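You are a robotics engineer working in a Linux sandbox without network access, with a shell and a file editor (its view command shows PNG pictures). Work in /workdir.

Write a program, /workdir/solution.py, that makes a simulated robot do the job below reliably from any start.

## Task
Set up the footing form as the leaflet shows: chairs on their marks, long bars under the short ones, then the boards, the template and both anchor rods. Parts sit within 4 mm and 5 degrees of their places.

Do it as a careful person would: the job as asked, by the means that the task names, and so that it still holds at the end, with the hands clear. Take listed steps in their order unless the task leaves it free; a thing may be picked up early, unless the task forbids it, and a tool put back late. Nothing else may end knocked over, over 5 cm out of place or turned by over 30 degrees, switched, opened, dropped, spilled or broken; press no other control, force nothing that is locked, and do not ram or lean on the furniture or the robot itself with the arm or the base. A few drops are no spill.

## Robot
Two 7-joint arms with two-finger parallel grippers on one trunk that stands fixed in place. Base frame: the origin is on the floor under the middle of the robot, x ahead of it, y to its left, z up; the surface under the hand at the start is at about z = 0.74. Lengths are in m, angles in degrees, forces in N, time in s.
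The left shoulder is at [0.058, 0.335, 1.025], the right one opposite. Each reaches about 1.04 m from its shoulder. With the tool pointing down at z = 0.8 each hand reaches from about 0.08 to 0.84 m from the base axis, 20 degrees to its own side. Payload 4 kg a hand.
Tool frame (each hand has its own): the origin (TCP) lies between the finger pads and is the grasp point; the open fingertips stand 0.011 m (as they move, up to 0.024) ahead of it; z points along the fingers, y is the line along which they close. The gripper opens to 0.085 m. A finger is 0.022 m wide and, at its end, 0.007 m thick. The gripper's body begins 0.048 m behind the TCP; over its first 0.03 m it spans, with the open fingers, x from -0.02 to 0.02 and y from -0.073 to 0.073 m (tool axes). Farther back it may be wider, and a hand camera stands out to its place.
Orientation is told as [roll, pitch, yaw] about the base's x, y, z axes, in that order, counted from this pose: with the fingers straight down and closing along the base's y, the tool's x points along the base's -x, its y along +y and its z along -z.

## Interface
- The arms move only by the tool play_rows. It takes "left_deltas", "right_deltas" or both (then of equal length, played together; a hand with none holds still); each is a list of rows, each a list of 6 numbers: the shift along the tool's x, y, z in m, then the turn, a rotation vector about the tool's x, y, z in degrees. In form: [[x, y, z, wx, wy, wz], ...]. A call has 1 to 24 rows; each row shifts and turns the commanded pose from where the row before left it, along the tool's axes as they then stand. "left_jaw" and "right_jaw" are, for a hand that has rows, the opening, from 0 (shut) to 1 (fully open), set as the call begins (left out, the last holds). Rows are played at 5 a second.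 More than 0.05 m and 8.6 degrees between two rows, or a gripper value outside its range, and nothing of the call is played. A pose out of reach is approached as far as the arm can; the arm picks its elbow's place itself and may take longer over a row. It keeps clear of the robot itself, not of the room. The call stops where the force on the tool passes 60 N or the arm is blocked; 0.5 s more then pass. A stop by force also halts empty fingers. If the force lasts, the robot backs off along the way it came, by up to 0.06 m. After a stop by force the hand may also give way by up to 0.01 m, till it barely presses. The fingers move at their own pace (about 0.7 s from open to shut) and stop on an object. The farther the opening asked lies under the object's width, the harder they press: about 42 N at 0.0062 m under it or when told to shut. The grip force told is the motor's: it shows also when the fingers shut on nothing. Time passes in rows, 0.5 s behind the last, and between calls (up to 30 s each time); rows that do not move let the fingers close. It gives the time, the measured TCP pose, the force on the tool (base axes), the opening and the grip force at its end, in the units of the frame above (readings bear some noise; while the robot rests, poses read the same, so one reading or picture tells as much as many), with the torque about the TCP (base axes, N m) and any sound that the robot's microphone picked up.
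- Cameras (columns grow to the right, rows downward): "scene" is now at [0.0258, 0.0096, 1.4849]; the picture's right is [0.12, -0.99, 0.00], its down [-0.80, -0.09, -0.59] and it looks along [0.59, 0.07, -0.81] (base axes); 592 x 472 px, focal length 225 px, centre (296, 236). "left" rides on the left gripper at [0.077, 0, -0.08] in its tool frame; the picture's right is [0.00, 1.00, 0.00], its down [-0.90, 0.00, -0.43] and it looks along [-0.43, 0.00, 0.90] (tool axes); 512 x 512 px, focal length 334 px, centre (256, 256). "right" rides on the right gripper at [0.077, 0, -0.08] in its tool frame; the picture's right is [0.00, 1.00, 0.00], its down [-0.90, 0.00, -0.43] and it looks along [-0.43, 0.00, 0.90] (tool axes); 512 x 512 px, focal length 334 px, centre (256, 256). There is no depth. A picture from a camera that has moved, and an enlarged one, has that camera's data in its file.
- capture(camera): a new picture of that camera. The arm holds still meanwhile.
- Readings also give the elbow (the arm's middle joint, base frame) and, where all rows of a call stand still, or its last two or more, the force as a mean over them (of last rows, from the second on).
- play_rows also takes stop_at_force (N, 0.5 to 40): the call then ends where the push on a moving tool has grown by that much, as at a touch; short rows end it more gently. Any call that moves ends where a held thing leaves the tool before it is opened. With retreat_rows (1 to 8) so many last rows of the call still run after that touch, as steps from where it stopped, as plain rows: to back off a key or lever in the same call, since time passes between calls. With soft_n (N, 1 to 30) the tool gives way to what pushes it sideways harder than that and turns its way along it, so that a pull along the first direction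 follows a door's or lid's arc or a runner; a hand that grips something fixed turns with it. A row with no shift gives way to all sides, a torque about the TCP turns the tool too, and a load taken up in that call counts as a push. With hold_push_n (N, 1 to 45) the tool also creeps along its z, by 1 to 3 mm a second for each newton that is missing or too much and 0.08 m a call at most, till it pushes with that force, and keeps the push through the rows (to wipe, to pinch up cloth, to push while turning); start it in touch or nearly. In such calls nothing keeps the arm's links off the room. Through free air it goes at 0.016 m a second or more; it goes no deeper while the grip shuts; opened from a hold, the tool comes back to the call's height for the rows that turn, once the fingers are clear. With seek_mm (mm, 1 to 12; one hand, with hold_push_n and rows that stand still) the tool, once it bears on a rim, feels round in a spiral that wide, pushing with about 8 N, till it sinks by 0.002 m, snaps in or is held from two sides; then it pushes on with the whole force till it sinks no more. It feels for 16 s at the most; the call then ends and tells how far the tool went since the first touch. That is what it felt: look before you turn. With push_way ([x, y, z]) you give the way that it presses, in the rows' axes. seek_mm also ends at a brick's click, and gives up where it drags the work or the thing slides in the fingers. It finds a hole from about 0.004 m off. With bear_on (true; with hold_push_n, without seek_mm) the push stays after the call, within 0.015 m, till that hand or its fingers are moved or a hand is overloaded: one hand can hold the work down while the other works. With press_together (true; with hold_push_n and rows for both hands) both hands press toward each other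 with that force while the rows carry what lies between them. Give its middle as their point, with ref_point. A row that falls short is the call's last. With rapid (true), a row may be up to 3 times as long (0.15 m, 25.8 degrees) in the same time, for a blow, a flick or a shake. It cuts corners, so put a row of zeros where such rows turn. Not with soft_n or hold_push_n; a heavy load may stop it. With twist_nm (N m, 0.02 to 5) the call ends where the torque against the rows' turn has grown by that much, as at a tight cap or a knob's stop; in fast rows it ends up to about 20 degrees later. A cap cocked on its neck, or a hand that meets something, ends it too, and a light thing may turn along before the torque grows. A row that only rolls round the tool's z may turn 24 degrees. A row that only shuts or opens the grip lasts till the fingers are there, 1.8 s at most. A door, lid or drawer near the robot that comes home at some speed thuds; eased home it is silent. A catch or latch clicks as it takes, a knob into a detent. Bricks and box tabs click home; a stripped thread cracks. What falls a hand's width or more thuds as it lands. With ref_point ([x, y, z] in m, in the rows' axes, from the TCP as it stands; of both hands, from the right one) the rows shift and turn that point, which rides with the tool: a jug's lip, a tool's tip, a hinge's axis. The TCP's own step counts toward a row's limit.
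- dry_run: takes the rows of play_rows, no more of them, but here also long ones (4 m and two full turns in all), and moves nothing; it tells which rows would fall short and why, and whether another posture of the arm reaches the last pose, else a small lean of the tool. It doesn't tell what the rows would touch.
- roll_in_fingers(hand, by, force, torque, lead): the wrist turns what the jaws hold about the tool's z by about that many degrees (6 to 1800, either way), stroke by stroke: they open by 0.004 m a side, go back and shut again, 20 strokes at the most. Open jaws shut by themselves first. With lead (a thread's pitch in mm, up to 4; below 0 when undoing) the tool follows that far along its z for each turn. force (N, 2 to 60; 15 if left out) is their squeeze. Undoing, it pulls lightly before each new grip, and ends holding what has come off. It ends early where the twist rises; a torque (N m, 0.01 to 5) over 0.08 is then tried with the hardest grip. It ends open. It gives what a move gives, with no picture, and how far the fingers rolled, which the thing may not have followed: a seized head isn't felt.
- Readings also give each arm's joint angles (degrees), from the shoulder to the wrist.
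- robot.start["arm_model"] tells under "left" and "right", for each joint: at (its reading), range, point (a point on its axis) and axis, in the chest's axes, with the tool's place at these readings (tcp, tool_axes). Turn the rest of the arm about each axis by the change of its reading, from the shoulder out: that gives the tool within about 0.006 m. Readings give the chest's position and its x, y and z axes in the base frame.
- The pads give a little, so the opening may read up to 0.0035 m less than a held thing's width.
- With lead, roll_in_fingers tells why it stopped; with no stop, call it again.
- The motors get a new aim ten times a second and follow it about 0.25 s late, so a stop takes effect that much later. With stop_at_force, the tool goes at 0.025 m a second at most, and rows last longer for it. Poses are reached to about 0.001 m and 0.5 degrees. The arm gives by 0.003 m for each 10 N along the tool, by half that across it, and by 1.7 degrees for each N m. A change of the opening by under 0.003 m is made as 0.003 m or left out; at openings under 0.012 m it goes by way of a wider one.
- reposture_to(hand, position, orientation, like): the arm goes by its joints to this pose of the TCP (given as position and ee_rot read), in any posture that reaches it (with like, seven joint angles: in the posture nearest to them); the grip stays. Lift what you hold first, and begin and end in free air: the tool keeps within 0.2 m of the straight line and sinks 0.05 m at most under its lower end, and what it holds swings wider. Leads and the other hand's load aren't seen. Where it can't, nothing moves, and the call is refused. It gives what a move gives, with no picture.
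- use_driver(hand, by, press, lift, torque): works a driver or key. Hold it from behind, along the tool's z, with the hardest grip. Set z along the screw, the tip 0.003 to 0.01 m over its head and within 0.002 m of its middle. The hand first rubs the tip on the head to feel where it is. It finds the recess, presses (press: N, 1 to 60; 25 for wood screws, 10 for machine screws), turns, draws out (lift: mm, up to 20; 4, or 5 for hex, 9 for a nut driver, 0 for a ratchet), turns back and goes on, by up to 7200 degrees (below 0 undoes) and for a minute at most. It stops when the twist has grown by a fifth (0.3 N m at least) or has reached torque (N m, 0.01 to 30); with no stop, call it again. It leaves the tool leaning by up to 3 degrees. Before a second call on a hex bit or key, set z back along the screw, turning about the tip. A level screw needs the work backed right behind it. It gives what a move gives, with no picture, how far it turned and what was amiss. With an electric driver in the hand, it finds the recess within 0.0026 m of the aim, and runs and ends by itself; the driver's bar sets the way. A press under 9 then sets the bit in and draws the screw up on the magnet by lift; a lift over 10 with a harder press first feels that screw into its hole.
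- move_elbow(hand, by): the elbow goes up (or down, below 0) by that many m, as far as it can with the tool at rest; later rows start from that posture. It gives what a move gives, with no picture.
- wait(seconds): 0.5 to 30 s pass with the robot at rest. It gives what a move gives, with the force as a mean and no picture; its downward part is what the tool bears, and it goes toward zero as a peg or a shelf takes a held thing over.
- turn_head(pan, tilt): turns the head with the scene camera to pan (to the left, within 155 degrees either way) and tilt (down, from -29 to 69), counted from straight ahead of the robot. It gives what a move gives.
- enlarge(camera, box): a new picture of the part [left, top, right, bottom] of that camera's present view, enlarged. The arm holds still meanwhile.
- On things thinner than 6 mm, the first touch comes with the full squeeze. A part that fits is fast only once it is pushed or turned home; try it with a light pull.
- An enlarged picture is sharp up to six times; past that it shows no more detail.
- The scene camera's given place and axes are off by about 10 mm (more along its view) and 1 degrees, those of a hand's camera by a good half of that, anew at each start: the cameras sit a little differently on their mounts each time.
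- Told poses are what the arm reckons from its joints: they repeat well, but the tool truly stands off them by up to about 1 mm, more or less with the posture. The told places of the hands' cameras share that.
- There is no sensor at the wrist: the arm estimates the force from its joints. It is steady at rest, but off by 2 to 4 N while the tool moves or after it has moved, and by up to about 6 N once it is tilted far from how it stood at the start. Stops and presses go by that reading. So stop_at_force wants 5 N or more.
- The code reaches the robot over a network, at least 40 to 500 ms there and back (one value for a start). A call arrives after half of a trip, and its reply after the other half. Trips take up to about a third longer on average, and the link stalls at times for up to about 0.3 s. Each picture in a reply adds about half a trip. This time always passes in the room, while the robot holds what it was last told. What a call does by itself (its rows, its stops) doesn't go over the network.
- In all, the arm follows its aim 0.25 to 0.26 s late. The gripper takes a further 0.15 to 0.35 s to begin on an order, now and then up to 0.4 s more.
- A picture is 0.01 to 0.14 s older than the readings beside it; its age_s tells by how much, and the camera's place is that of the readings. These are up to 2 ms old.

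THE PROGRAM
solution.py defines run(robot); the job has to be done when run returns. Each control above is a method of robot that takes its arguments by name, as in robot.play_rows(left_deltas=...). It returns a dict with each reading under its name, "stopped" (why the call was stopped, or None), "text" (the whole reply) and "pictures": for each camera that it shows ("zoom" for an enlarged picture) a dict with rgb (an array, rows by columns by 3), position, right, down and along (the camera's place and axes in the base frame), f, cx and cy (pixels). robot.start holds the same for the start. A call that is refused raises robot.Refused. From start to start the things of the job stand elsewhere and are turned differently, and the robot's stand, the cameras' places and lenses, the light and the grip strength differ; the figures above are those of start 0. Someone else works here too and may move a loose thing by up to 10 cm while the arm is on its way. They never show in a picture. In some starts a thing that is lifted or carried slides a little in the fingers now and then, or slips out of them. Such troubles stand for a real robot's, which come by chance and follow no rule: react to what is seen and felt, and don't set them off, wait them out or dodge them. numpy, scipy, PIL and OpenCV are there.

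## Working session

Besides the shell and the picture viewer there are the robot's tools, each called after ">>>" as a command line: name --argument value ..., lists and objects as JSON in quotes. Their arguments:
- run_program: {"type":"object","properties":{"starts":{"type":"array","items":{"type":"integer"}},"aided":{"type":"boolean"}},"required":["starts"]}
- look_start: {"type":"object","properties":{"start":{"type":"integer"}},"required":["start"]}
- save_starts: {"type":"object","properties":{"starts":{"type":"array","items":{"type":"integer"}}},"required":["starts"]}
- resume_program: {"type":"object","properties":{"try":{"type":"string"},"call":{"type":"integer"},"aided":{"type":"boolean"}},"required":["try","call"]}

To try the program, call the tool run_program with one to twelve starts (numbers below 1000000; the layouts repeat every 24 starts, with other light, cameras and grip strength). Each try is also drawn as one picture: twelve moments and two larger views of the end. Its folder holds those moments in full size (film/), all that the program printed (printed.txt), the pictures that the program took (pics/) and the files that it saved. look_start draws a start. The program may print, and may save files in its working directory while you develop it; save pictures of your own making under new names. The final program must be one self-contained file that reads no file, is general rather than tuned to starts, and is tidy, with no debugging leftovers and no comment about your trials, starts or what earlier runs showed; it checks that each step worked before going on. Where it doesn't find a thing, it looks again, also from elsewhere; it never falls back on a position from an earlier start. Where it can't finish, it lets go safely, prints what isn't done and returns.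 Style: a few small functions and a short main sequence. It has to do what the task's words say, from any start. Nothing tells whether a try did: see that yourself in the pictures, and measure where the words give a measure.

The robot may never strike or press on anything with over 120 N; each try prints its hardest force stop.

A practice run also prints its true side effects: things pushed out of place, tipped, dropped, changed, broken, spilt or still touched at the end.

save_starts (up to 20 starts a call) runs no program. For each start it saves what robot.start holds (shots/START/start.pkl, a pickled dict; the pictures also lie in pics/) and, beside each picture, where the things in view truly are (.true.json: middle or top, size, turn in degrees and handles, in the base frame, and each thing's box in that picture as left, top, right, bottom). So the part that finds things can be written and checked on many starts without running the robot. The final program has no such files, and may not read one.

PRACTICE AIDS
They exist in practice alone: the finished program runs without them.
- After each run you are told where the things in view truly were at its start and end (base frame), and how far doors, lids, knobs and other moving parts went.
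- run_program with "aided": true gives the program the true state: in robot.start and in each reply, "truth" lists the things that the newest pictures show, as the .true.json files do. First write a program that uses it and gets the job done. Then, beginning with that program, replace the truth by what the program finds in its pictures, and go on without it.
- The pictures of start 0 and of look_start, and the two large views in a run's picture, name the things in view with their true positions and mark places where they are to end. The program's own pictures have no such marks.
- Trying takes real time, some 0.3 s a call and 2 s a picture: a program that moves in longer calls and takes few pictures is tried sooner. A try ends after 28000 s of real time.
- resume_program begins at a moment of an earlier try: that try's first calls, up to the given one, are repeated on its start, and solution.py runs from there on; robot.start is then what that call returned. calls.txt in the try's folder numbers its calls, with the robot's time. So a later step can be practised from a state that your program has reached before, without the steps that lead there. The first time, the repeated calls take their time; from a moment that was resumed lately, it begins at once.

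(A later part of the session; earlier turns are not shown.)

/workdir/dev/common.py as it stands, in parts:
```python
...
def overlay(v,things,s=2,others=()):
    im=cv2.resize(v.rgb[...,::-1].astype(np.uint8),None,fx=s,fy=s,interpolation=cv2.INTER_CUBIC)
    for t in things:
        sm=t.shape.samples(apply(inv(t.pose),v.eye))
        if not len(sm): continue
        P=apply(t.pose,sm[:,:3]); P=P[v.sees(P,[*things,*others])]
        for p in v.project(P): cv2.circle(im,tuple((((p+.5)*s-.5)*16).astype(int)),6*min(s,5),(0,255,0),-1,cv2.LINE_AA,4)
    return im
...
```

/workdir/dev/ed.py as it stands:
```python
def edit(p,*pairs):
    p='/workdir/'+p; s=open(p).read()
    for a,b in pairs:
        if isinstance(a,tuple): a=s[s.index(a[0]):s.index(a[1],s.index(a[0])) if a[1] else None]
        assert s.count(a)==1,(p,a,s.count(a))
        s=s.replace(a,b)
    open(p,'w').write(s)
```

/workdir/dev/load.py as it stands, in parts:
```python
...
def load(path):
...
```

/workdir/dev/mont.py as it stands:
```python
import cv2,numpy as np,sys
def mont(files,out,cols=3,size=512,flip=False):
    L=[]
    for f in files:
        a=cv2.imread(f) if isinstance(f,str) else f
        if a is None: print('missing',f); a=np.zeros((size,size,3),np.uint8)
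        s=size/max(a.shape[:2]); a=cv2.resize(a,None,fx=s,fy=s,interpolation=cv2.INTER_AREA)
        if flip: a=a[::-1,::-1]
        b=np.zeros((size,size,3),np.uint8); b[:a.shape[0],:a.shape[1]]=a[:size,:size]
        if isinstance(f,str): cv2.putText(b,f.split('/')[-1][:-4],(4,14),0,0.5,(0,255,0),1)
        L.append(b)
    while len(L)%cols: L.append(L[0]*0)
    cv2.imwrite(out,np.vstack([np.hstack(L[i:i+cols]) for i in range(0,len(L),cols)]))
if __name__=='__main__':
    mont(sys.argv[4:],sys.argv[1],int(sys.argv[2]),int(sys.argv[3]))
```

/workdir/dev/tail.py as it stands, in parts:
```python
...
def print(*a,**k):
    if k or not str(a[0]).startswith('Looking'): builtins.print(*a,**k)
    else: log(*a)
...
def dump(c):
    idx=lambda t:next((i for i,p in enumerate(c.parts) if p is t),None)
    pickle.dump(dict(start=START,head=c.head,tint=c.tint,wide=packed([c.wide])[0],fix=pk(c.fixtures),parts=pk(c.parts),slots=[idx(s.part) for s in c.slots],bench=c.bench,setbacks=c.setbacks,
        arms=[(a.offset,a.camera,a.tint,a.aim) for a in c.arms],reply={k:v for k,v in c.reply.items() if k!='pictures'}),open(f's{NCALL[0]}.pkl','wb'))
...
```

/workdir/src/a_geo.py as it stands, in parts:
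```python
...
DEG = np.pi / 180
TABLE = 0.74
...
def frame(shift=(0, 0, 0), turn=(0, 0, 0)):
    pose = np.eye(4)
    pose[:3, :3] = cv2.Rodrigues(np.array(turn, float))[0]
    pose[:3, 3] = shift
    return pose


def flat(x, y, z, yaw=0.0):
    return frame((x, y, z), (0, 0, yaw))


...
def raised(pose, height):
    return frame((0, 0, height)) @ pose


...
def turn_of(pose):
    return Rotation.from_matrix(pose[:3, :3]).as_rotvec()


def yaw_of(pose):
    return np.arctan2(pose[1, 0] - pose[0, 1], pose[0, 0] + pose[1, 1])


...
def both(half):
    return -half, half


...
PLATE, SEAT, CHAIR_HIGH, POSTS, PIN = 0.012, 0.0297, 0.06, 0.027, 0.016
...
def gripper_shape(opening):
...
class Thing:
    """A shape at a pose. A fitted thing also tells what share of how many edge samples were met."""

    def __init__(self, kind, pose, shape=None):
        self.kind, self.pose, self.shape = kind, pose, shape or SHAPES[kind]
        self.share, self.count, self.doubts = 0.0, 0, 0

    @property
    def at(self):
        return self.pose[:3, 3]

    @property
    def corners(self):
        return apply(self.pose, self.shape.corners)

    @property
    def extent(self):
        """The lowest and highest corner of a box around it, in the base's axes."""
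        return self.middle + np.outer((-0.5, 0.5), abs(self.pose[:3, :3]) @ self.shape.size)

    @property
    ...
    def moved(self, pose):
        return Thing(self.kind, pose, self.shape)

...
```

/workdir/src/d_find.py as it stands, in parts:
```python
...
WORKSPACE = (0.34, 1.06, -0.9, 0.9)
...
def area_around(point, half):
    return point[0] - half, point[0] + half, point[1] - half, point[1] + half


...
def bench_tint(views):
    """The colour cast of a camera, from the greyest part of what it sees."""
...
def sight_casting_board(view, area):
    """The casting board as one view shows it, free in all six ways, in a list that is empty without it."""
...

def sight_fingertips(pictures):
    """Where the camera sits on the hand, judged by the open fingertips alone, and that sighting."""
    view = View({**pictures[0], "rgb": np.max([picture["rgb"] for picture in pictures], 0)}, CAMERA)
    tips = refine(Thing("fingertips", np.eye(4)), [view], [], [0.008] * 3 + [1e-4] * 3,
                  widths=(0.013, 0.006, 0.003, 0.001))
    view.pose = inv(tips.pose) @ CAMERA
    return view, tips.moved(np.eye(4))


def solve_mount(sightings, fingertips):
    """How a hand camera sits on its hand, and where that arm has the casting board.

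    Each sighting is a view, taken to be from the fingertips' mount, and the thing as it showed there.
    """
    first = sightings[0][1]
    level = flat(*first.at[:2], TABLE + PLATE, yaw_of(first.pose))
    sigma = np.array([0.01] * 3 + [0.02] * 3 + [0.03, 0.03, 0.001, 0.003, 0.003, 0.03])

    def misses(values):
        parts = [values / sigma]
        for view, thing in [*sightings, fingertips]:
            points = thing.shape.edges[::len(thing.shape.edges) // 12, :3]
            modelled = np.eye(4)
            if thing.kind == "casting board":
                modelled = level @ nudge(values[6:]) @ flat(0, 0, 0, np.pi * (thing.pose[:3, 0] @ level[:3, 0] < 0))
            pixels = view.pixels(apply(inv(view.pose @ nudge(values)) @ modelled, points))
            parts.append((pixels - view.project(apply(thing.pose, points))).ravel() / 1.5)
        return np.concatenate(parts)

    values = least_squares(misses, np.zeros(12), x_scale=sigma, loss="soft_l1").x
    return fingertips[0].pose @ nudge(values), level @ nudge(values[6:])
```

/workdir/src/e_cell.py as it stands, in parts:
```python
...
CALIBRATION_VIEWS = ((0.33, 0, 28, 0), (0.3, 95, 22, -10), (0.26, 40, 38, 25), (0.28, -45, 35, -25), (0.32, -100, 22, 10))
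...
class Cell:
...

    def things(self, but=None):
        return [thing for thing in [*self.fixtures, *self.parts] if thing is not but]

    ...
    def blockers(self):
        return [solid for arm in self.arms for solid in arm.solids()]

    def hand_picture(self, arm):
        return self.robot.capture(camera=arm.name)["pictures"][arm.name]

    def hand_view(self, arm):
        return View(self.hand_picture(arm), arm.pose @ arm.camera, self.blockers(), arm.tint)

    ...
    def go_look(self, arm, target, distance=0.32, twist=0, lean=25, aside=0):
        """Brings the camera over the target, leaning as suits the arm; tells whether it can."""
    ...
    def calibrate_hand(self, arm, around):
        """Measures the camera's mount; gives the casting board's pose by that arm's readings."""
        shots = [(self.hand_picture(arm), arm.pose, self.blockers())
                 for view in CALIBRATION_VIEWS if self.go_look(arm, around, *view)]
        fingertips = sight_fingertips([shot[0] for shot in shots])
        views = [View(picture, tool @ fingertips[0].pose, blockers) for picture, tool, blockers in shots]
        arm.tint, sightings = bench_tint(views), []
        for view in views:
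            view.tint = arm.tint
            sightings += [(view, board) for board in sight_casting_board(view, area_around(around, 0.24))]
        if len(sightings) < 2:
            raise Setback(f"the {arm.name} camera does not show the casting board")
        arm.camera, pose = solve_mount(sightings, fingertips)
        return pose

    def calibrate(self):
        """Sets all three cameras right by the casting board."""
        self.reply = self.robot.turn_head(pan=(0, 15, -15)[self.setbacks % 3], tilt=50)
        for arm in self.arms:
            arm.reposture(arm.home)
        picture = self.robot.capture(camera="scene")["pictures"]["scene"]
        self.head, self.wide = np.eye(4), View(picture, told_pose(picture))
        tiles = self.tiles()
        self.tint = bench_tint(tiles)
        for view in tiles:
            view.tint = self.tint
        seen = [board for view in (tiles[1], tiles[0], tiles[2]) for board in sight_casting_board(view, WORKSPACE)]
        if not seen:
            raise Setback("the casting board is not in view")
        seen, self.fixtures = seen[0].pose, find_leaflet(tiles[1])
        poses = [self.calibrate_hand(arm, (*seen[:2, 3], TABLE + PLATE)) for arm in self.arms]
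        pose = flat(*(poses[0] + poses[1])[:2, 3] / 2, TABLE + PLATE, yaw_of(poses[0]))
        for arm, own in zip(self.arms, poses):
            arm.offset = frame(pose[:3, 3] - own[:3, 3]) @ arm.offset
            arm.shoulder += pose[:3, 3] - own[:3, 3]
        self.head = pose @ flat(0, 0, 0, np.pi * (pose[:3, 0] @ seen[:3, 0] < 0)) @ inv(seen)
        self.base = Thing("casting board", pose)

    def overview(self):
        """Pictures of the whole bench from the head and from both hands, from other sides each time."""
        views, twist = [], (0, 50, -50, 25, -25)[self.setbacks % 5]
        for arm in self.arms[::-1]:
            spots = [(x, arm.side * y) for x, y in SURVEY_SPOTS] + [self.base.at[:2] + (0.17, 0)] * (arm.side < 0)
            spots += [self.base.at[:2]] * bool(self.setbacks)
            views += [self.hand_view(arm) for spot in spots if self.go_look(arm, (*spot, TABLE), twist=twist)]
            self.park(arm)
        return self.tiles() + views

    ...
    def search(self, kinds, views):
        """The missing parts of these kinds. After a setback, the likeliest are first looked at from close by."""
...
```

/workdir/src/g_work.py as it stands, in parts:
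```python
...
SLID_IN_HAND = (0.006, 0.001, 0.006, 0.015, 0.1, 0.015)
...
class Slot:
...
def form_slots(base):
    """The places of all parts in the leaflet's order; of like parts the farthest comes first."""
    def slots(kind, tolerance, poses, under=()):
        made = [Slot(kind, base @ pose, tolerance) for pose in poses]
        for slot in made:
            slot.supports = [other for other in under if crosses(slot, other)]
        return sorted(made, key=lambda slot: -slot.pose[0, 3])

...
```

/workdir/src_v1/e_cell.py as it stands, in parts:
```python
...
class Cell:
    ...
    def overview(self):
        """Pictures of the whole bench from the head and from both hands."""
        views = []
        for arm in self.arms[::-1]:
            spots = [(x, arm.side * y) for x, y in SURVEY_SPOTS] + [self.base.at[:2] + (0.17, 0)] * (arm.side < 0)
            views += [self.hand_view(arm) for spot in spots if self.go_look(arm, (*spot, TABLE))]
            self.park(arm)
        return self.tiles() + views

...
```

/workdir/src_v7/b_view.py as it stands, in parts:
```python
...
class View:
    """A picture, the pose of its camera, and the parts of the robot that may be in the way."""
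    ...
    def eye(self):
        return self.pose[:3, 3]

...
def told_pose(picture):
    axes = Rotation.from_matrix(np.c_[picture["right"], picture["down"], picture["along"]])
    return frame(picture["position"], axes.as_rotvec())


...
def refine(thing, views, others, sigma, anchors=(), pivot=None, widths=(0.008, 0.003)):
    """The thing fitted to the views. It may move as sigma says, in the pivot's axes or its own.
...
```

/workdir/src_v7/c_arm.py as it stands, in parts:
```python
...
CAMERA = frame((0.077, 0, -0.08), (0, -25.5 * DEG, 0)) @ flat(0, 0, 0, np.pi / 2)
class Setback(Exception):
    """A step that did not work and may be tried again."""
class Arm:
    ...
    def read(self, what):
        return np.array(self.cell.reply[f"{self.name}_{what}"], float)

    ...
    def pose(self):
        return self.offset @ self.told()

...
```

View /tmp/m.jpg

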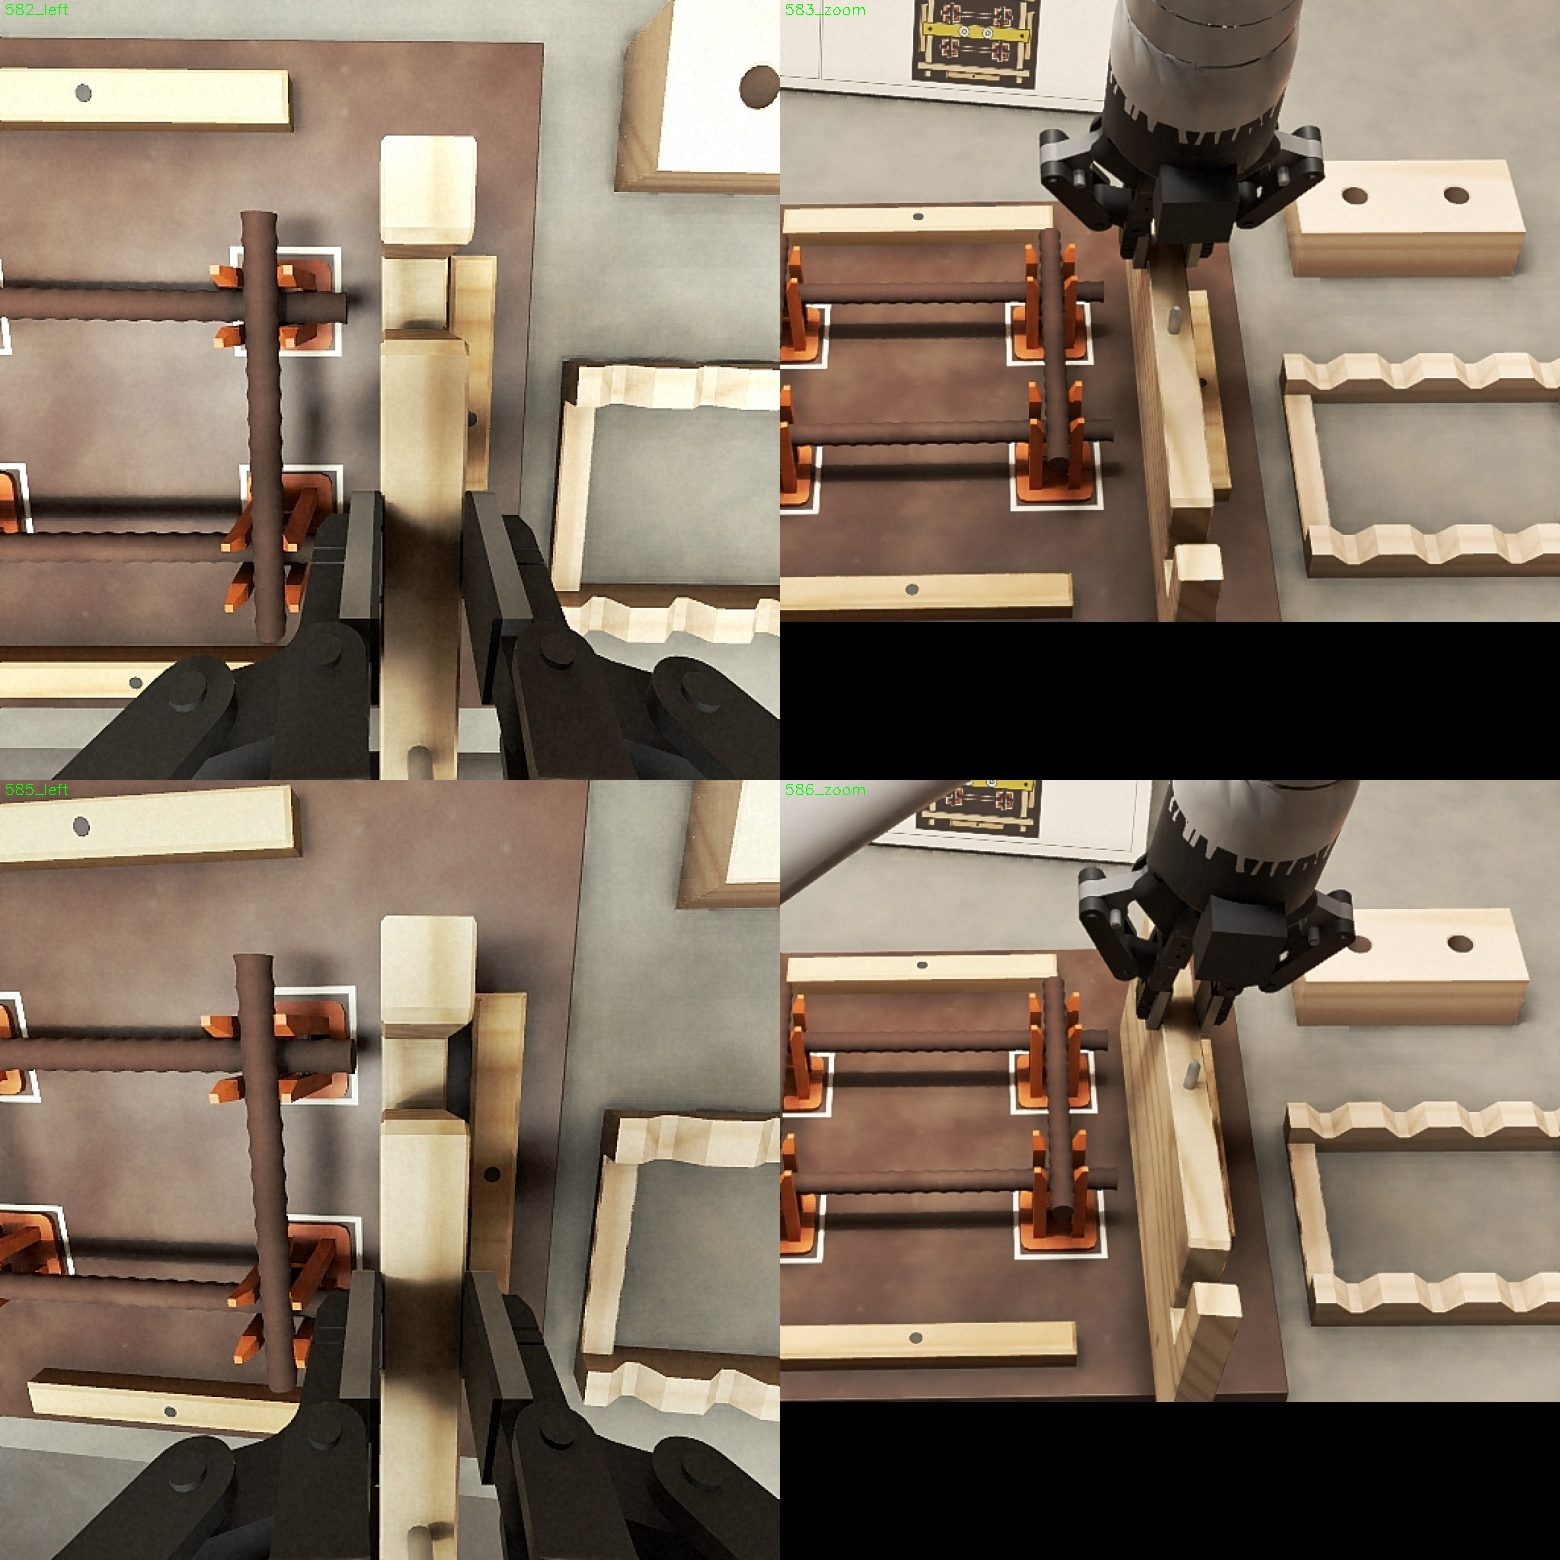

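```bash
cd /workdir; python3 - <<'EOF'
import re,glob,numpy as np
rows=[]
for f in sorted(glob.glob('runs/01[89]_*/log.txt')+glob.glob('runs/02[0-3]_*/log.txt')):
    last=None
    for l in open(f):
        if 'plan ' in l: last=None; plan=l
        m=re.search(r'track (\D+?) \[.*?s([\d.]+)/(\d+) fits (\d+) inhand \[(.*?)\] \[(.*?)\]',l)
        if m and last is None:
            t=np.array(m[5].split(),float); r=np.array(m[6].split(),float); last=1
            rows.append((f[5:17],m[1],t,r,m[2],m[4],re.search(r'g\[.*?\]',plan)[0]))
print(len(rows))
for r in rows:
    if np.linalg.norm(r[2])>4 or abs(r[3][1])>3: print(*r)
EOF
```

```text
534
018_start109 chair [-12.4   0.3  11.6] [ 0.4 -0.5 -0.1] 0.77 2 g[-5. 45.]
018_start109 rod [-2.9  0.3  3.1] [ 0.   6.1 -0. ] 0.86 2 g[42.  9.]
018_start110 short board [-1.8  0.1  3.7] [-0.4 -0.   0. ] 0.93 1 g[-31.  86.]
019_start102 chair [-16.3   0.7  13.2] [-0.2 -0.3 -0.6] 0.69 19 g[-5. 45.]
019_start104 chair [-12.2  -1.9   7.4] [1.3 4.4 1.9] 0.72 6 g[-5. 45.]
019_start107 chair [-8.5  2.  19.7] [-0.9 -0.2  0. ] 0.64 19 g[-4. 46.]
019_start111 chair [-12.3   1.6  15.2] [-2.7 -2.  -1.7] 0.75 12 g[-5. 45.]
019_start114 chair [-11.9  -0.3   7.6] [ 0.   4.3 -0. ] 0.76 6 g[-5. 45.]
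019_start114 short bar [-0.3  0.3  9.1] [ 0.  -0.6 -0.1] 0.81 2 g[-4. 17.]
019_start117 chair [-9.5  1.2  8.6] [-1.1 -0.5 -0.4] 0.71 2 g[-5. 45.]
019_start117 long board [-2.9  1.1  2.7] [0.1 0.1 0.2] 0.88 1 g[-6. 96.]
019_start119 chair [-5.7 -0.6  9.1] [  0.  -10.3  -0.7] 0.73 8 g[-5. 45.]
019_start119 rod [-1.9  0.2  2.9] [ -0.5 -15.5   0.4] 0.75 3 g[42.  9.]
019_start96/ chair [-10.5   1.3  17.7] [ 0.4 17.1 -0.7] 0.79 2 g[-4. 46.]
019_start96/ chair [-6.  -0.7  7.8] [-0.6  1.6 -0.2] 0.82 4 g[-4. 46.]
019_start96/ long bar [-1.2 -0.4  4.2] [-0.  -0.2  0.2] 0.76 2 g[-1. 22.]
019_start96/ long board [-3.1 -0.3  3.4] [ 0.  -0.   0.2] 0.89 1 g[-4. 87.]
021_start102 long board [ 3.9 -1.8  2.1] [-0.6  0.1 -0.1] 0.87 1 g[ 0. 85.]
021_start102 long board [ 6.  -2.5  2.1] [-0.   0.1 -0.3] 0.88 2 g[-25.  85.]
021_start102 short board [-0.5 -5.6  2.2] [-1.   1.6  0.1] 0.72 4 g[-3. 87.]
022_start101 long board [-3.8  0.9 -0.9] [ 0.8  0.  -0.1] 0.84 1 g[-6. 86.]
022_start103 chair [-18.5  -0.   20.2] [-0.1 19.1  0.2] 0.73 2 g[-4. 46.]
022_start103 rod [ 1.  -0.7  4. ] [-0.  -0.9  0. ] 0.93 1 g[42.  9.]
022_start103 rod [-15.   -1.2  13.6] [ -0.3 -10.1   0.5] 0.59 19 g[42.  9.]
022_start105 chair [-2.8 -0.6  8.5] [-0.5  4.4 -0.2] 0.72 2 g[-2. 46.]
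022_start105 long bar [-1.2  0.1  4.3] [-0.1 -0.2  0.3] 0.75 2 g[-4. 17.]
022_start107 chair [-1.8  0.6  1.7] [0.  3.4 0.1] 0.89 2 g[-5. 45.]
022_start107 long board [-3.9 -0.8  7.4] [0.6 1.1 0.7] 0.79 2 g[-3. 87.]
022_start107 rod [ 0.3  0.2 -1.1] [ 0.  -3.7  0. ] 0.86 2 g[43.  6.]
022_start111 chair [-3.5 -1.  10.4] [-0.  12.2  0.2] 0.90 2 g[-2. 46.]
022_start115 chair [-5.5 -0.   3.3] [-0.2  2.   0.2] 0.84 4 g[-5. 45.]
022_start115 long bar [-0.7 -2.1  4. ] [ 0.3 -0.2 -0.8] 0.99 2 g[-4. 17.]
022_start116 short bar [-1.7 -1.9  3.1] [ 0.1 -0.5  0.1] 0.96 2 g[-1. 22.]
022_start116 long board [-6.  -0.7  1.1] [-0.4  0.6 -0.1] 0.72 2 g[-6. 96.]
022_start118 chair [-1.4  0.3  4.2] [-0.  -3.4  0.1] 0.70 5 g[-4. 46.]
023_start121 long bar [-2.  -1.7  3.9] [ 0.  -0.2  0.1] 0.88 2 g[-4. 17.]
023_start121 short board [-11.9   0.2  -0.7] [-0.   1.7  0.6] 0.79 4 g[-3. 87.]
023_start122 short board [-0.   1.4  3.8] [-0.3 -0.1  0.6] 0.82 1 g[-59.  93.]
023_start123 chair [-3.4 -0.1  8.9] [-0.3  9.3 -0.1] 0.91 2 g[-4. 46.]
023_start124 long bar [-0.9 -1.9  4.7] [ 0.2 -0.1 -0.3] 0.92 2 g[-4. 17.]
023_start125 long bar [-7.3 -0.6  1.2] [ 0.  -0.2  0. ] 0.91 2 g[-18.  22.]
023_start125 template [-4.3 -0.8 12.9] [ 0.5  0.1 -0.2] 0.92 5 g[-3. 28.]
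023_start127 chair [-7.2  1.   6. ] [0.2 1.8 0.1] 0.83 12 g[-5. 45.]
023_start128 chair [-1.3  0.4  3.3] [-0.5  6.8  0.2] 0.86 2 g[-2. 46.]
023_start131 chair [-10.8  -0.3  11.2] [-0.4 -0.7 -0.4] 0.92 12 g[-5. 45.]
```

```bash
cd /workdir; cat > dev/replay.py <<'EOF'
# rebuilds calibrated views from the pictures of a plain run
exec(open('dev/load.py').read())
import json,os
class Replay:
    def __init__(s,run):
        s.run=run; s.names=sorted((f[:-4] for f in os.listdir(run+'/pics') if f.endswith('png')),key=lambda n:int(n.split('_')[0]))
        if os.path.exists(run+'/cal.pkl'): s.__dict__.update(pickle.load(open(run+'/cal.pkl','rb'))); return
        s.nominal={h:inv(s.start_tool(h))@told_pose(s.pic(f'000_{h}')) for h in ('left','right')}
        tiles=[View(p,told_pose(p)) for p in map(s.pic,[n for n in s.names if 'zoom' in n][:3])]; s.tint={'zoom':bench_tint(tiles)}
        for v in tiles: v.tint=s.tint['zoom']
        seen=[b for v in (tiles[1],tiles[0],tiles[2]) for b in sight_casting_board(v,WORKSPACE)][0].pose; s.mount={}; poses=[]
        for h in ('right','left'):
            P=[s.pic(n) for n in s.names if h in n][1:5]; tips=sight_fingertips(P)
            V=[View(p,told_pose(p)@inv(s.nominal[h])@tips[0].pose) for p in P]; s.tint[h]=bench_tint(V); S=[]
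            for v in V: v.tint=s.tint[h]; S+=[(v,b) for b in sight_casting_board(v,area_around(seen[:3,3],.24))]
            s.mount[h],p=solve_mount(S,tips); poses.append(p)
        s.base=flat(*(poses[0]+poses[1])[:2,3]/2,TABLE+PLATE,yaw_of(poses[0]))
        s.offset={h:frame(s.base[:3,3]-p[:3,3]) for h,p in zip(('right','left'),poses)}
        s.head=s.base@flat(0,0,0,np.pi*(s.base[:3,0]@seen[:3,0]<0))@inv(seen)
        pickle.dump(s.__dict__,open(run+'/cal.pkl','wb'))
    def start_tool(s,h):
        c=told_pose(s.pic(f'000_{h}')); R=np.diag([-1.,1,-1,1]); R[:3,3]=c[:3,3]-R[:3,:3]@(0.077,0,-0.08); return R
    def pic(s,n):
        j=json.load(open(f'{s.run}/pics/{n}.json')); j['rgb']=cv2.imread(f'{s.run}/pics/{n}.png')[...,::-1].copy(); return j
    def tool(s,n): h=n.split('_')[1]; return s.offset[h]@told_pose(s.pic(n))@inv(s.nominal[h])
    def view(s,n,blockers=(),opening=0.085):
        p=s.pic(n); h=n.split('_')[1]
        if h=='zoom': return View(p,s.head@told_pose(p),blockers,s.tint[h])
        return View(p,s.tool(n)@s.mount[h],[Thing('hand',s.tool(n),gripper_shape(opening))],s.tint[h])
EOF
cat > /tmp/a.py <<'EOF'
exec(open('dev/replay.py').read())
R=Replay('runs/024_start133'); base=Thing('casting board',R.base); slots=form_slots(R.base)
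placed=[Thing(s.kind,s.pose) for s in slots[:8]]
for a,b in (('582_left','583_zoom'),('585_left','586_zoom')):
    tool=R.tool(a); hv=R.view(a,opening=0.019); V=[hv,R.view(b,hv.blockers)]
    if a=='582_left':
        sl=min(slots[8:10],key=lambda s:s.pose[1,3]); part0=Thing('short board',sl.pose); part0.pose=raised(sl.pose,tool[2,3]-0.839); grasp=inv(tool)@part0.pose; print(grasp.round(3))
    part=Thing('short board',tool@grasp); pivot=tool@frame((0,0,.015)); res=[]
    for x,z,t in product((-0.012,0,.012),(0,.01),np.arange(-.6,.61,.1)):
        g=part.moved(pivot@frame((x,0,z),(0,t,0))@inv(pivot)@part.pose)
        f=refine(g,V,[base,*placed],SLID_IN_HAND,[base],pivot,(0.008,0.004,0.0015)); d=inv(pivot)@f.pose@inv(part.pose)@pivot
        res.append((round(f.share,2),f.count,(x,z,round(t,1)),(d[:3,3]*1000).round(1),(turn_of(d)/DEG).round(1),f))
    res.sort(key=lambda r:-r[0])
    for r in res[:14]: print(*r[:5])
    print('near',[ (r[0],r[3],r[4]) for r in res if r[2]==(0,0,0)])
    cv2.imwrite(f'/tmp/o{a}.jpg',np.hstack([cv2.resize(overlay(v,[res[0][5]],2),(700,700)) for v in V]))
EOF
time python3 /tmp/a.py
```

```text
[[-0.963 -0.003  0.271 -0.027]
 [-0.003  1.     0.001  0.003]
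 [-0.271  0.    -0.963  0.083]
 [ 0.     0.     0.     1.   ]]
0.59 321 (-0.012, 0.01, np.float64(0.6)) [-19.7  -6.4  -0.6] [ 1.2 30.6 -0.3]
0.58 408 (-0.012, 0, np.float64(0.1)) [-16.5  -7.6   3.3] [ 0.4 -2.1  0. ]
0.58 412 (-0.012, 0.01, np.float64(-0.1)) [-16.2  -7.7   2.1] [ 0.4 -3.   0.1]
0.58 349 (-0.012, 0.01, np.float64(0.5)) [-22.1  -5.9   2.8] [ 1.3 23.6 -0.9]
0.58 316 (0, 0, np.float64(0.6)) [-3.3 -6.4 -7.7] [ 1.2 24.7 -0.3]
0.58 316 (0, 0.01, np.float64(0.4)) [-2.4 -6.3  0.7] [ 1.6 25.  -0.3]
0.57 413 (-0.012, 0, np.float64(-0.0)) [-16.3  -7.7   3.1] [ 0.3 -2.5  0.1]
0.57 320 (-0.012, 0, np.float64(0.6)) [-20.1  -6.5  -3.5] [ 1.1 31.8 -0.3]
0.57 411 (-0.012, 0.01, np.float64(-0.0)) [-16.2  -7.7   2.4] [ 0.4 -2.9  0.1]
0.57 319 (0, 0, np.float64(0.5)) [-3.1 -6.4 -6.8] [ 1.2 24.5 -0.3]
0.57 317 (0, 0.01, np.float64(0.5)) [-2.6 -6.5 -4.6] [ 1.2 24.4 -0.3]
0.57 316 (0, 0.01, np.float64(0.6)) [-2.9 -6.4 -5.7] [ 1.2 24.4 -0.4]
0.57 361 (0.012, 0, np.float64(0.4)) [-1.4 -7.1  6.5] [ 0.9  8.3 -0.7]
0.57 383 (0.012, 0.01, np.float64(0.4)) [-4.6 -7.4  5.2] [ 0.7  4.1 -0.5]
near [(np.float64(0.48), array([-0.4, -6.9,  1.4]), array([ 1.2,  0. , -0.4]))]
0.65 428 (-0.012, 0.01, np.float64(-0.1)) [-18.5 -10.2  -4. ] [ 0.2 -0.5  0. ]
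0.62 425 (-0.012, 0, np.float64(0.1)) [-18.8  -9.6  -2. ] [ 0.3  0.8 -0.2]
0.62 431 (-0.012, 0.01, np.float64(-0.0)) [-18.8  -9.5  -1.7] [ 0.3  0.7 -0.2]
0.62 386 (0.012, 0.01, np.float64(0.1)) [ 1.1 -4.1 22. ] [ 1.1  1.8 -0.1]
0.61 274 (0.012, 0, np.float64(-0.0)) [21.7 -1.3 12.5] [-2.5  2.9 -0.6]
0.59 409 (0, 0.01, np.float64(0.1)) [-7.3 -4.2 19.4] [1.  0.9 0. ]
0.59 353 (0.012, 0, np.float64(0.1)) [14.5 -1.8 17.3] [1.  6.7 0.3]
0.59 376 (0.012, 0.01, np.float64(-0.0)) [ 1.6 -9.8  3. ] [ 0.3  0.8 -0.2]
0.58 421 (-0.012, 0, np.float64(-0.0)) [-18.4  -6.2  -1.3] [0.3 0.2 0.5]
0.58 367 (0.012, 0, np.float64(0.2)) [ 4.1 -1.8 15.9] [1.  6.7 0.2]
0.58 344 (0.012, 0.01, np.float64(0.5)) [14.6 -1.9 15.8] [ 0.8 12.2  0.2]
0.58 317 (0.012, 0.01, np.float64(0.6)) [15.9 -1.   5.9] [ 1.  37.1  0.2]
0.57 356 (0.012, 0, np.float64(0.3)) [ 8.7 -1.7 16.6] [1.  8.7 0.1]
0.57 380 (0.012, 0.01, np.float64(0.3)) [ 2.9 -1.9 19.8] [1.1 5.4 0.2]
near [(np.float64(0.55), array([ 8.3, -1.2, 10.6]), array([-2.6,  2.8, -0.6]))]
real	0m23.612s
user	0m22.361s
sys	0m0.568s
```

```bash
cd /workdir; cat > /tmp/a.py <<'EOF'
exec(open('dev/replay.py').read())
R=Replay('runs/024_start133'); base=Thing('casting board',R.base); slots=form_slots(R.base)
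print({h:((inv(CAMERA)@m)[:3,3]*1000).round(1) for h,m in R.mount.items()},{h:(turn_of(inv(CAMERA)@m)/DEG).round(1) for h,m in R.mount.items()},R.offset['left'][:3,3],R.base[:3,3],yaw_of(R.base)/DEG)
print([n for n in R.names[:22]])
placed=[Thing(s.kind,s.pose) for s in slots[:8]]; ims=[]
for a,b in (('582_left','583_zoom'),):
    tool=R.tool(a); hv=R.view(a,opening=0.019); V=[hv,R.view(b,hv.blockers)]
    sl=min(slots[8:10],key=lambda s:s.pose[1,3]); part=Thing('short board',raised(sl.pose,tool[2,3]-0.839)); print(tool[:3,3],sl.pose[:3,3])
    ims+=[cv2.resize(overlay(v,[part,base,*placed],2),(780,780)) for v in V]
cv2.imwrite('/tmp/m.jpg',np.hstack(ims))
EOF
time python3 /tmp/a.py
```

```text
{'right': array([ 4.5,  1.8, -0.3]), 'left': array([ -7.7,   4.4, -14. ])} {'right': array([-0.1,  0.1, -0. ]), 'left': array([-0. ,  0.3, -0.1])} [ 0.00552894 -0.00305004 -0.01962197] [0.62204531 0.04302871 0.752     ] 90.5054685521422
['000_scene', '000_left', '000_right', '006_scene', '007_zoom', '008_zoom', '009_zoom', '013_right', '017_right', '020_right', '024_right', '028_right', '036_left', '039_left', '044_left', '048_left', '051_left', '056_left', '058_left', '060_left', '063_left', '066_left']
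[ 0.62718458 -0.09076183  0.87431035] [ 0.62324951 -0.09346598  0.752     ]
real	0m0.666s
user	0m0.803s
sys	0m0.052s
```

View /tmp/m.jpg

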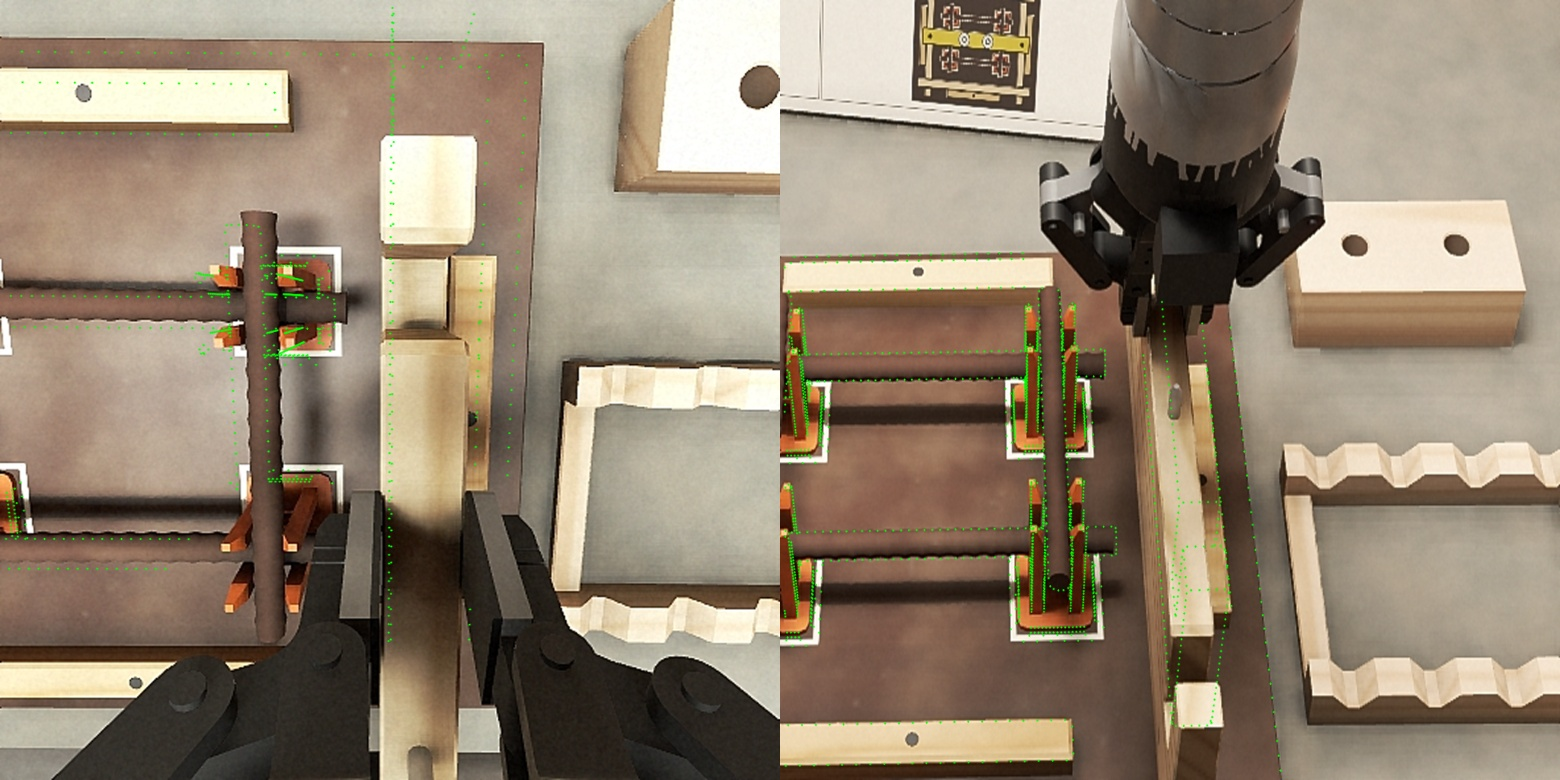

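```bash
cd /workdir; sed -i 's/if h in n\]\[1:5\]/if h in n][1:6]/' dev/replay.py; rm runs/024_start133/cal.pkl; cat > /tmp/a.py <<'EOF'
exec(open('dev/replay.py').read())
R=Replay('runs/024_start133')
print({h:((inv(CAMERA)@m)[:3,3]*1000).round(1) for h,m in R.mount.items()},{h:(turn_of(inv(CAMERA)@m)/DEG).round(1) for h,m in R.mount.items()},R.offset['left'][:3,3],R.base[:3,3],yaw_of(R.base)/DEG)
for h in ('left','right'):
    print(h,(inv(CAMERA)@R.nominal[h]).round(4)[:3].ravel())
h='left'; P=[R.pic(n) for n in R.names if h in n][1:6]; tv,tips=sight_fingertips(P); print((inv(CAMERA)@tv.pose)[:3,3]*1000)
V=[View(p,told_pose(p)@inv(R.nominal[h])@tv.pose,(),R.tint[h]) for p in P]; ims=[overlay(tv,[tips],2)]
for v in V:
    B=sight_casting_board(v,area_around(R.base[:3,3],.24))
    for b in B: print(b.at.round(4),(turn_of(flat(0,0,0,-yaw_of(b.pose))@b.pose)/DEG).round(2),round(yaw_of(b.pose)/DEG,2),round(b.share,2),b.count)
    ims.append(overlay(v,B,2))
mont(ims,'/tmp/m.jpg',3,520)
EOF
time python3 /tmp/a.py
```

```text
{'right': array([ 4.4,  1.9, -0.5]), 'left': array([ -7.8,   3.8, -12.3])} {'right': array([-0.1,  0.1, -0. ]), 'left': array([-0. ,  0.3, -0.1])} [ 0.00535349 -0.00276827 -0.01793664] [0.62248556 0.0430504  0.752     ] 90.51850618456426
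left [ 1.e+00 -9.e-04 -3.e-04 -0.e+00  9.e-04  1.e+00 -1.e-04  0.e+00  3.e-04
  1.e-04  1.e+00 -0.e+00]
right [ 1.0e+00 -5.5e-03 -2.8e-03 -0.0e+00  5.5e-03  1.0e+00 -3.0e-04  0.0e+00
  2.8e-03  3.0e-04  1.0e+00 -0.0e+00]
[ -7.13020448   3.80125518 -12.56129397]
[0.6177 0.0464 0.7707] [-0.17 -0.32 -0.  ] 90.43 0.94 564
[0.6201 0.0511 0.7694] [-0.4  -0.12  0.  ] 90.45 0.93 512
real	0m25.703s
user	0m23.085s
sys	0m0.728s
```

View /tmp/m.jpg

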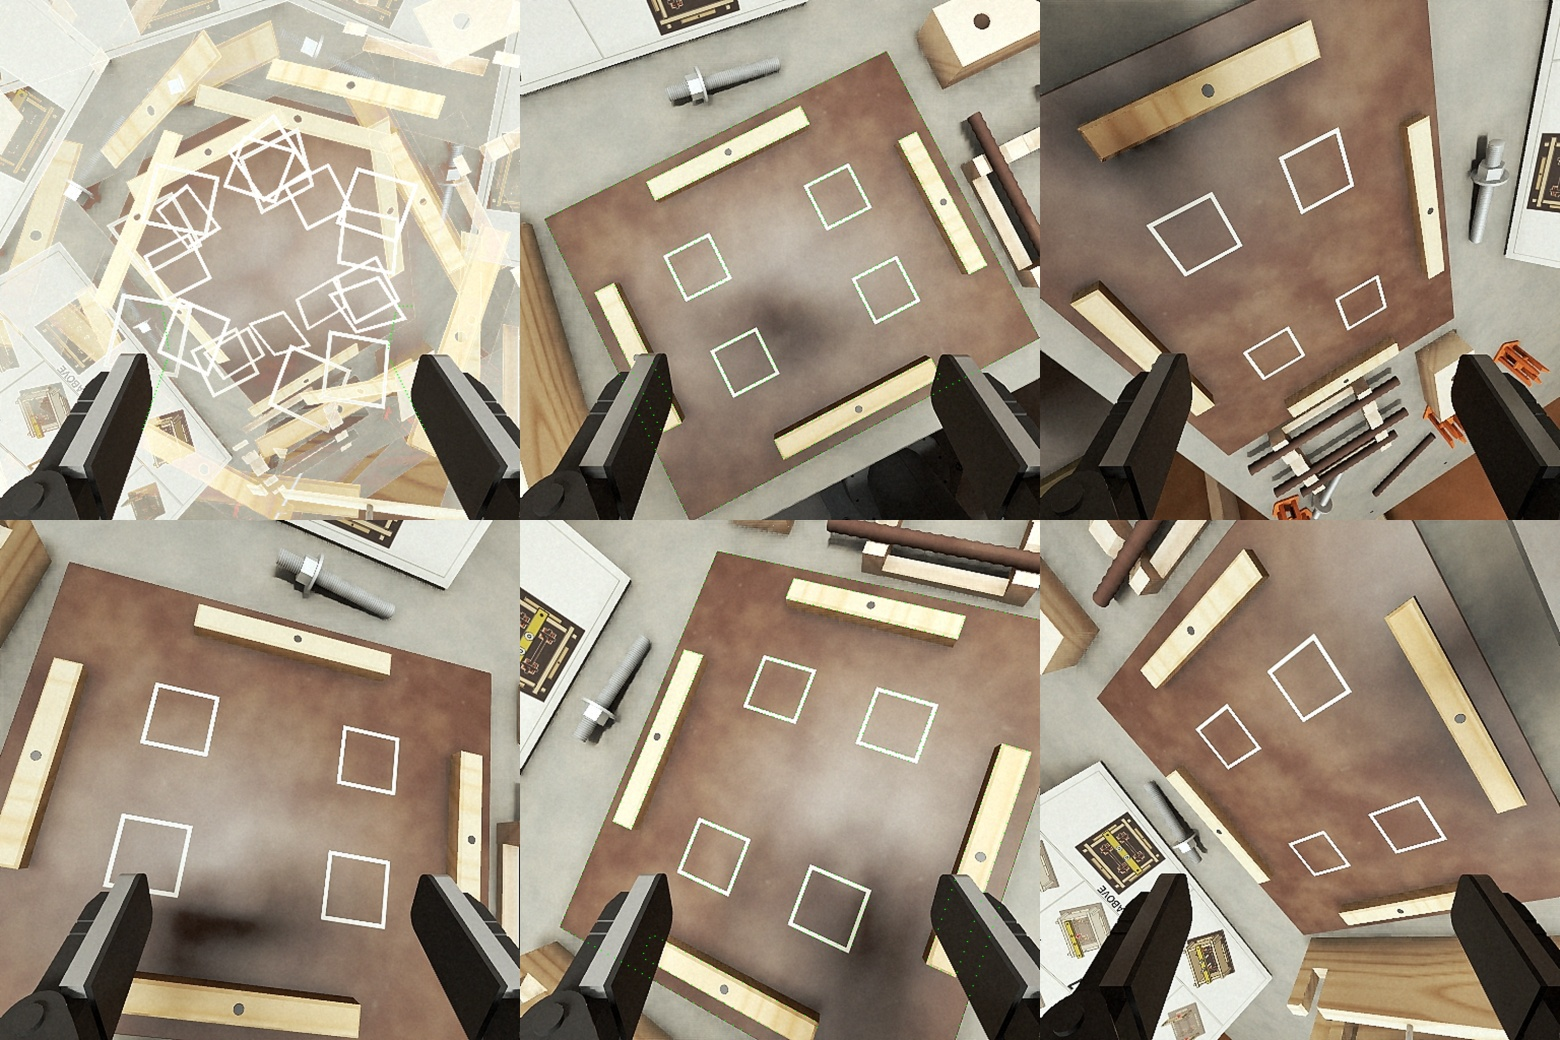

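```bash
cd /workdir; cat > dev/t30.py <<'EOF'
exec(open('dev/load.py').read())
import json,os
def pics(run,h):
    names=sorted((f[:-4] for f in os.listdir(run+'/pics') if f.endswith(h+'.png')),key=lambda n:int(n.split('_')[0]))[1:6]; P=[]
    for n in names:
        j=json.load(open(f'{run}/pics/{n}.json')); j['rgb']=cv2.imread(f'{run}/pics/{n}.png')[...,::-1].copy(); P.append(j)
    return P
def fit(P,clip,starts,widths):
    view=View({**P[0],'rgb':np.minimum(np.max([p['rgb'] for p in P],0),clip)},CAMERA)
    F=[refine(Thing('fingertips',frame(s)),[view],[],[0.008]*3+[1e-4]*3,widths=widths) for s in starts]
    return max(F,key=lambda f:f.share)
runs=sorted(glob.glob('runs/01[89]_start*')+glob.glob('runs/02[0-4]_start*')); seen=set(); A=[]
for run in runs:
    s=run.split('start')[1]
    if s in seen or not os.path.exists(run+'/pics/000_left.png'): continue
    for h in ('left','right'):
        P=pics(run,h)
        if len(P)<5: continue
        seen.add(s)
        a=fit(P,255,[(0,0,0)],(0.013,0.006,0.003,0.001)); b=fit(P,100,[(0,0,0)],(0.013,0.006,0.003,0.001))
        c=fit(P,100,list(product(both(.005),both(.005),both(.005))),(0.008,0.004,0.002,0.001))
        A.append([a.share,b.share,c.share,*(c.at*1000),*((c.at-a.at)*1000)])
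        if max(norm(a.at-c.at),norm(b.at-c.at))>0.0008 or c.share<0.85: print(run[5:],h,*[f'{(f.at*1000).round(1)} {f.share:.2f}/{f.count}' for f in (a,b,c)])
A=np.array(A); print(len(A),A.min(0).round(2),np.median(A,0).round(2),A.max(0).round(2),A.std(0).round(2),sep='\n')
EOF
time python3 dev/t30.py
```

```text
019_start107 left [-4.3 -0.4 -3.2] 0.98/74 [-3.7 -0.4 -3.6] 0.90/74 [-3.7 -0.5 -3.7] 0.90/74
019_start114 left [4.7 4.3 0.8] 0.43/74 [  4.9   4.2 -15.9] 0.91/70 [  4.9   4.3 -15.9] 0.91/70
019_start119 left [-3.5 -5.  11.6] 0.98/74 [-3.1 -5.  10.9] 0.92/74 [-3.1 -5.  10.9] 0.92/74
022_start101 right [ 2.  -5.3 -6.8] 0.71/74 [ 2.4 -5.5 -6.2] 0.69/74 [ 2.4 -5.5 -6.2] 0.69/74
023_start125 left [-3.1 -5.   7.2] 0.95/74 [-2.4 -5.   6.8] 0.92/74 [-2.4 -5.   6.7] 0.92/74
023_start126 right [ 1.1  4.7 -2.4] 0.71/74 [ 1.3  4.9 -1.6] 0.69/74 [ 1.2  4.9 -1.7] 0.69/74
023_start130 left [10.9  1.1 -0.9] 0.59/74 [-5.4 10.4  5. ] 0.92/74 [-5.4 10.4  4.9] 0.92/74
023_start131 right [-0.8 -2.9 -3.5] 0.94/74 [-0.1 -2.9 -4. ] 0.90/74 [-0.1 -2.9 -4.1] 0.90/74
024_start133 left [-2.   7.1 13. ] 0.42/74 [-2.6  7.2 -8.4] 0.92/74 [-2.6  7.2 -8.5] 0.92/74
94
[  0.42   0.69   0.69 -10.52  -6.   -16.13 -16.31  -0.2  -21.45]
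[ 0.94  0.92  0.92  1.4  -0.84 -1.22  0.26 -0.02 -0.38]
[ 0.99  0.92  0.92 10.18 10.45 12.7   0.68  9.4   5.84]
[0.09 0.03 0.03 4.42 3.43 6.32 1.71 0.97 2.82]
real	0m21.652s
user	0m15.540s
sys	0m0.389s
```

```bash
cd /workdir; python3 - <<'EOF'
import glob,pickle,numpy as np
A=[]
for run in sorted(glob.glob('runs/01[89]_start*')+glob.glob('runs/02[0-3]_start*')):
    f=sorted(glob.glob(run+'/s[0-9]*.pkl'))
    if not f: continue
    d=pickle.load(open(f[0],'rb')); o=np.array([a[0][:3,3]*1000 for a in d['arms']]); n=np.linalg.norm(o,axis=1).max(); A.append(n)
    if n>1.3: print(run,o.round(1).tolist())
print(len(A),np.percentile(A,[50,90]))
EOF
cat > /tmp/e3.py <<'EOF'
exec(open('dev/ed.py').read())
edit('src/d_find.py',
(('def sight_fingertips','def solve_mount'),'''def sight_fingertips(pictures):
    """Where the camera sits on the hand, judged by the open fingertips alone, and that sighting.

    They are all that is dark in every picture. The first fit is kept from bright edges by a cap on the brightness.
    """
    tips, brightest = Thing("fingertips", np.eye(4)), np.max([picture["rgb"] for picture in pictures], 0)
    for cap, widths in ((100, (0.013, 0.006, 0.003)), (255, (0.002, 0.001))):
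        view = View({**pictures[0], "rgb": np.minimum(brightest, cap)}, CAMERA)
        tips = refine(tips, [view], [], [0.008] * 3 + [1e-4] * 3, widths=widths)
    view.pose = inv(tips.pose) @ CAMERA
    return view, tips.moved(np.eye(4))


'''))
edit('src/e_cell.py',
('''        shots = [(self.hand_picture(arm), arm.pose, self.blockers())
                 for view in CALIBRATION_VIEWS if self.go_look(arm, around, *view)]
''','''        shots = [(self.hand_picture(arm), arm.pose, self.blockers()) for distance, twist, *lean in CALIBRATION_VIEWS
                 if self.go_look(arm, around, distance, twist + self.variation / 3, *lean)]
'''),
('''        for arm, own in zip(self.arms, poses):
''','''        if max(norm(pose[:3, 3] - own[:3, 3]) for own in poses) > 0.003 + 0.0005 * self.setbacks:
            raise Setback("the two hands' cameras disagree")
        for arm, own in zip(self.arms, poses):
'''),
('''        views, twist = [], (0, 50, -50, 25, -25)[self.setbacks % 5]
''','''        views = []
'''),
('''            views += [self.hand_view(arm) for spot in spots if self.go_look(arm, (*spot, TABLE), twist=twist)]
''','''            views += [self.hand_view(arm) for spot in spots if self.go_look(arm, (*spot, TABLE), twist=self.variation)]
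'''),
('''    def things(self, but=None):''','''    @property
    def variation(self):
        """An angle in degrees by which the views are turned, another after each setback."""
        return (0, 50, -50, 25, -25)[self.setbacks % 5]

    def things(self, but=None):'''),
('pan=(0, 15, -15)[self.setbacks % 3]','pan=0.3 * self.variation'),
)
EOF
python3 /tmp/e3.py; cat > /tmp/a.py <<'EOF'
src=open('dev/t30.py').read(); exec(src[:src.index('runs=sorted')])
runs=sorted(glob.glob('runs/01[89]_start*')+glob.glob('runs/02[0-4]_start*')); seen=set(); A=[]
for run in runs:
    s=run.split('start')[1]
    if s in seen or not os.path.exists(run+'/pics/000_left.png'): continue
    for h in ('left','right'):
        P=pics(run,h)
        if len(P)<5: continue
        seen.add(s); a=fit(P,255,[(0,0,0)],(0.013,0.006,0.003,0.001)); n=(CAMERA@inv(sight_fingertips(P)[0].pose))[:3,3]; A.append(norm(n-a.at)*1000)
        if A[-1]>0.3: print(run,h,(a.at*1000).round(1),(n*1000).round(1))
print(np.median(A))
EOF
python3 /tmp/a.py
```

```text
runs/022_start115 [[0.4, -0.6, -1.2], [-0.4, 0.6, -0.3]]
runs/023_start130 [[1.1, -2.3, -0.1], [-1.1, 2.3, 9.7]]
40 [0.54417298 1.08382766]
runs/019_start114 left [4.7 4.3 0.8] [  4.7   4.3 -15.8]
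runs/023_start130 left [10.9  1.1 -0.9] [-5.8 10.5  5.4]
runs/024_start133 left [-2.   7.1 13. ] [-2.5  7.2 -8.5]
runs/024_start140 right [-6.8  1.9  3.2] [-6.4  1.9  3.3]
0.07945777869230958
```

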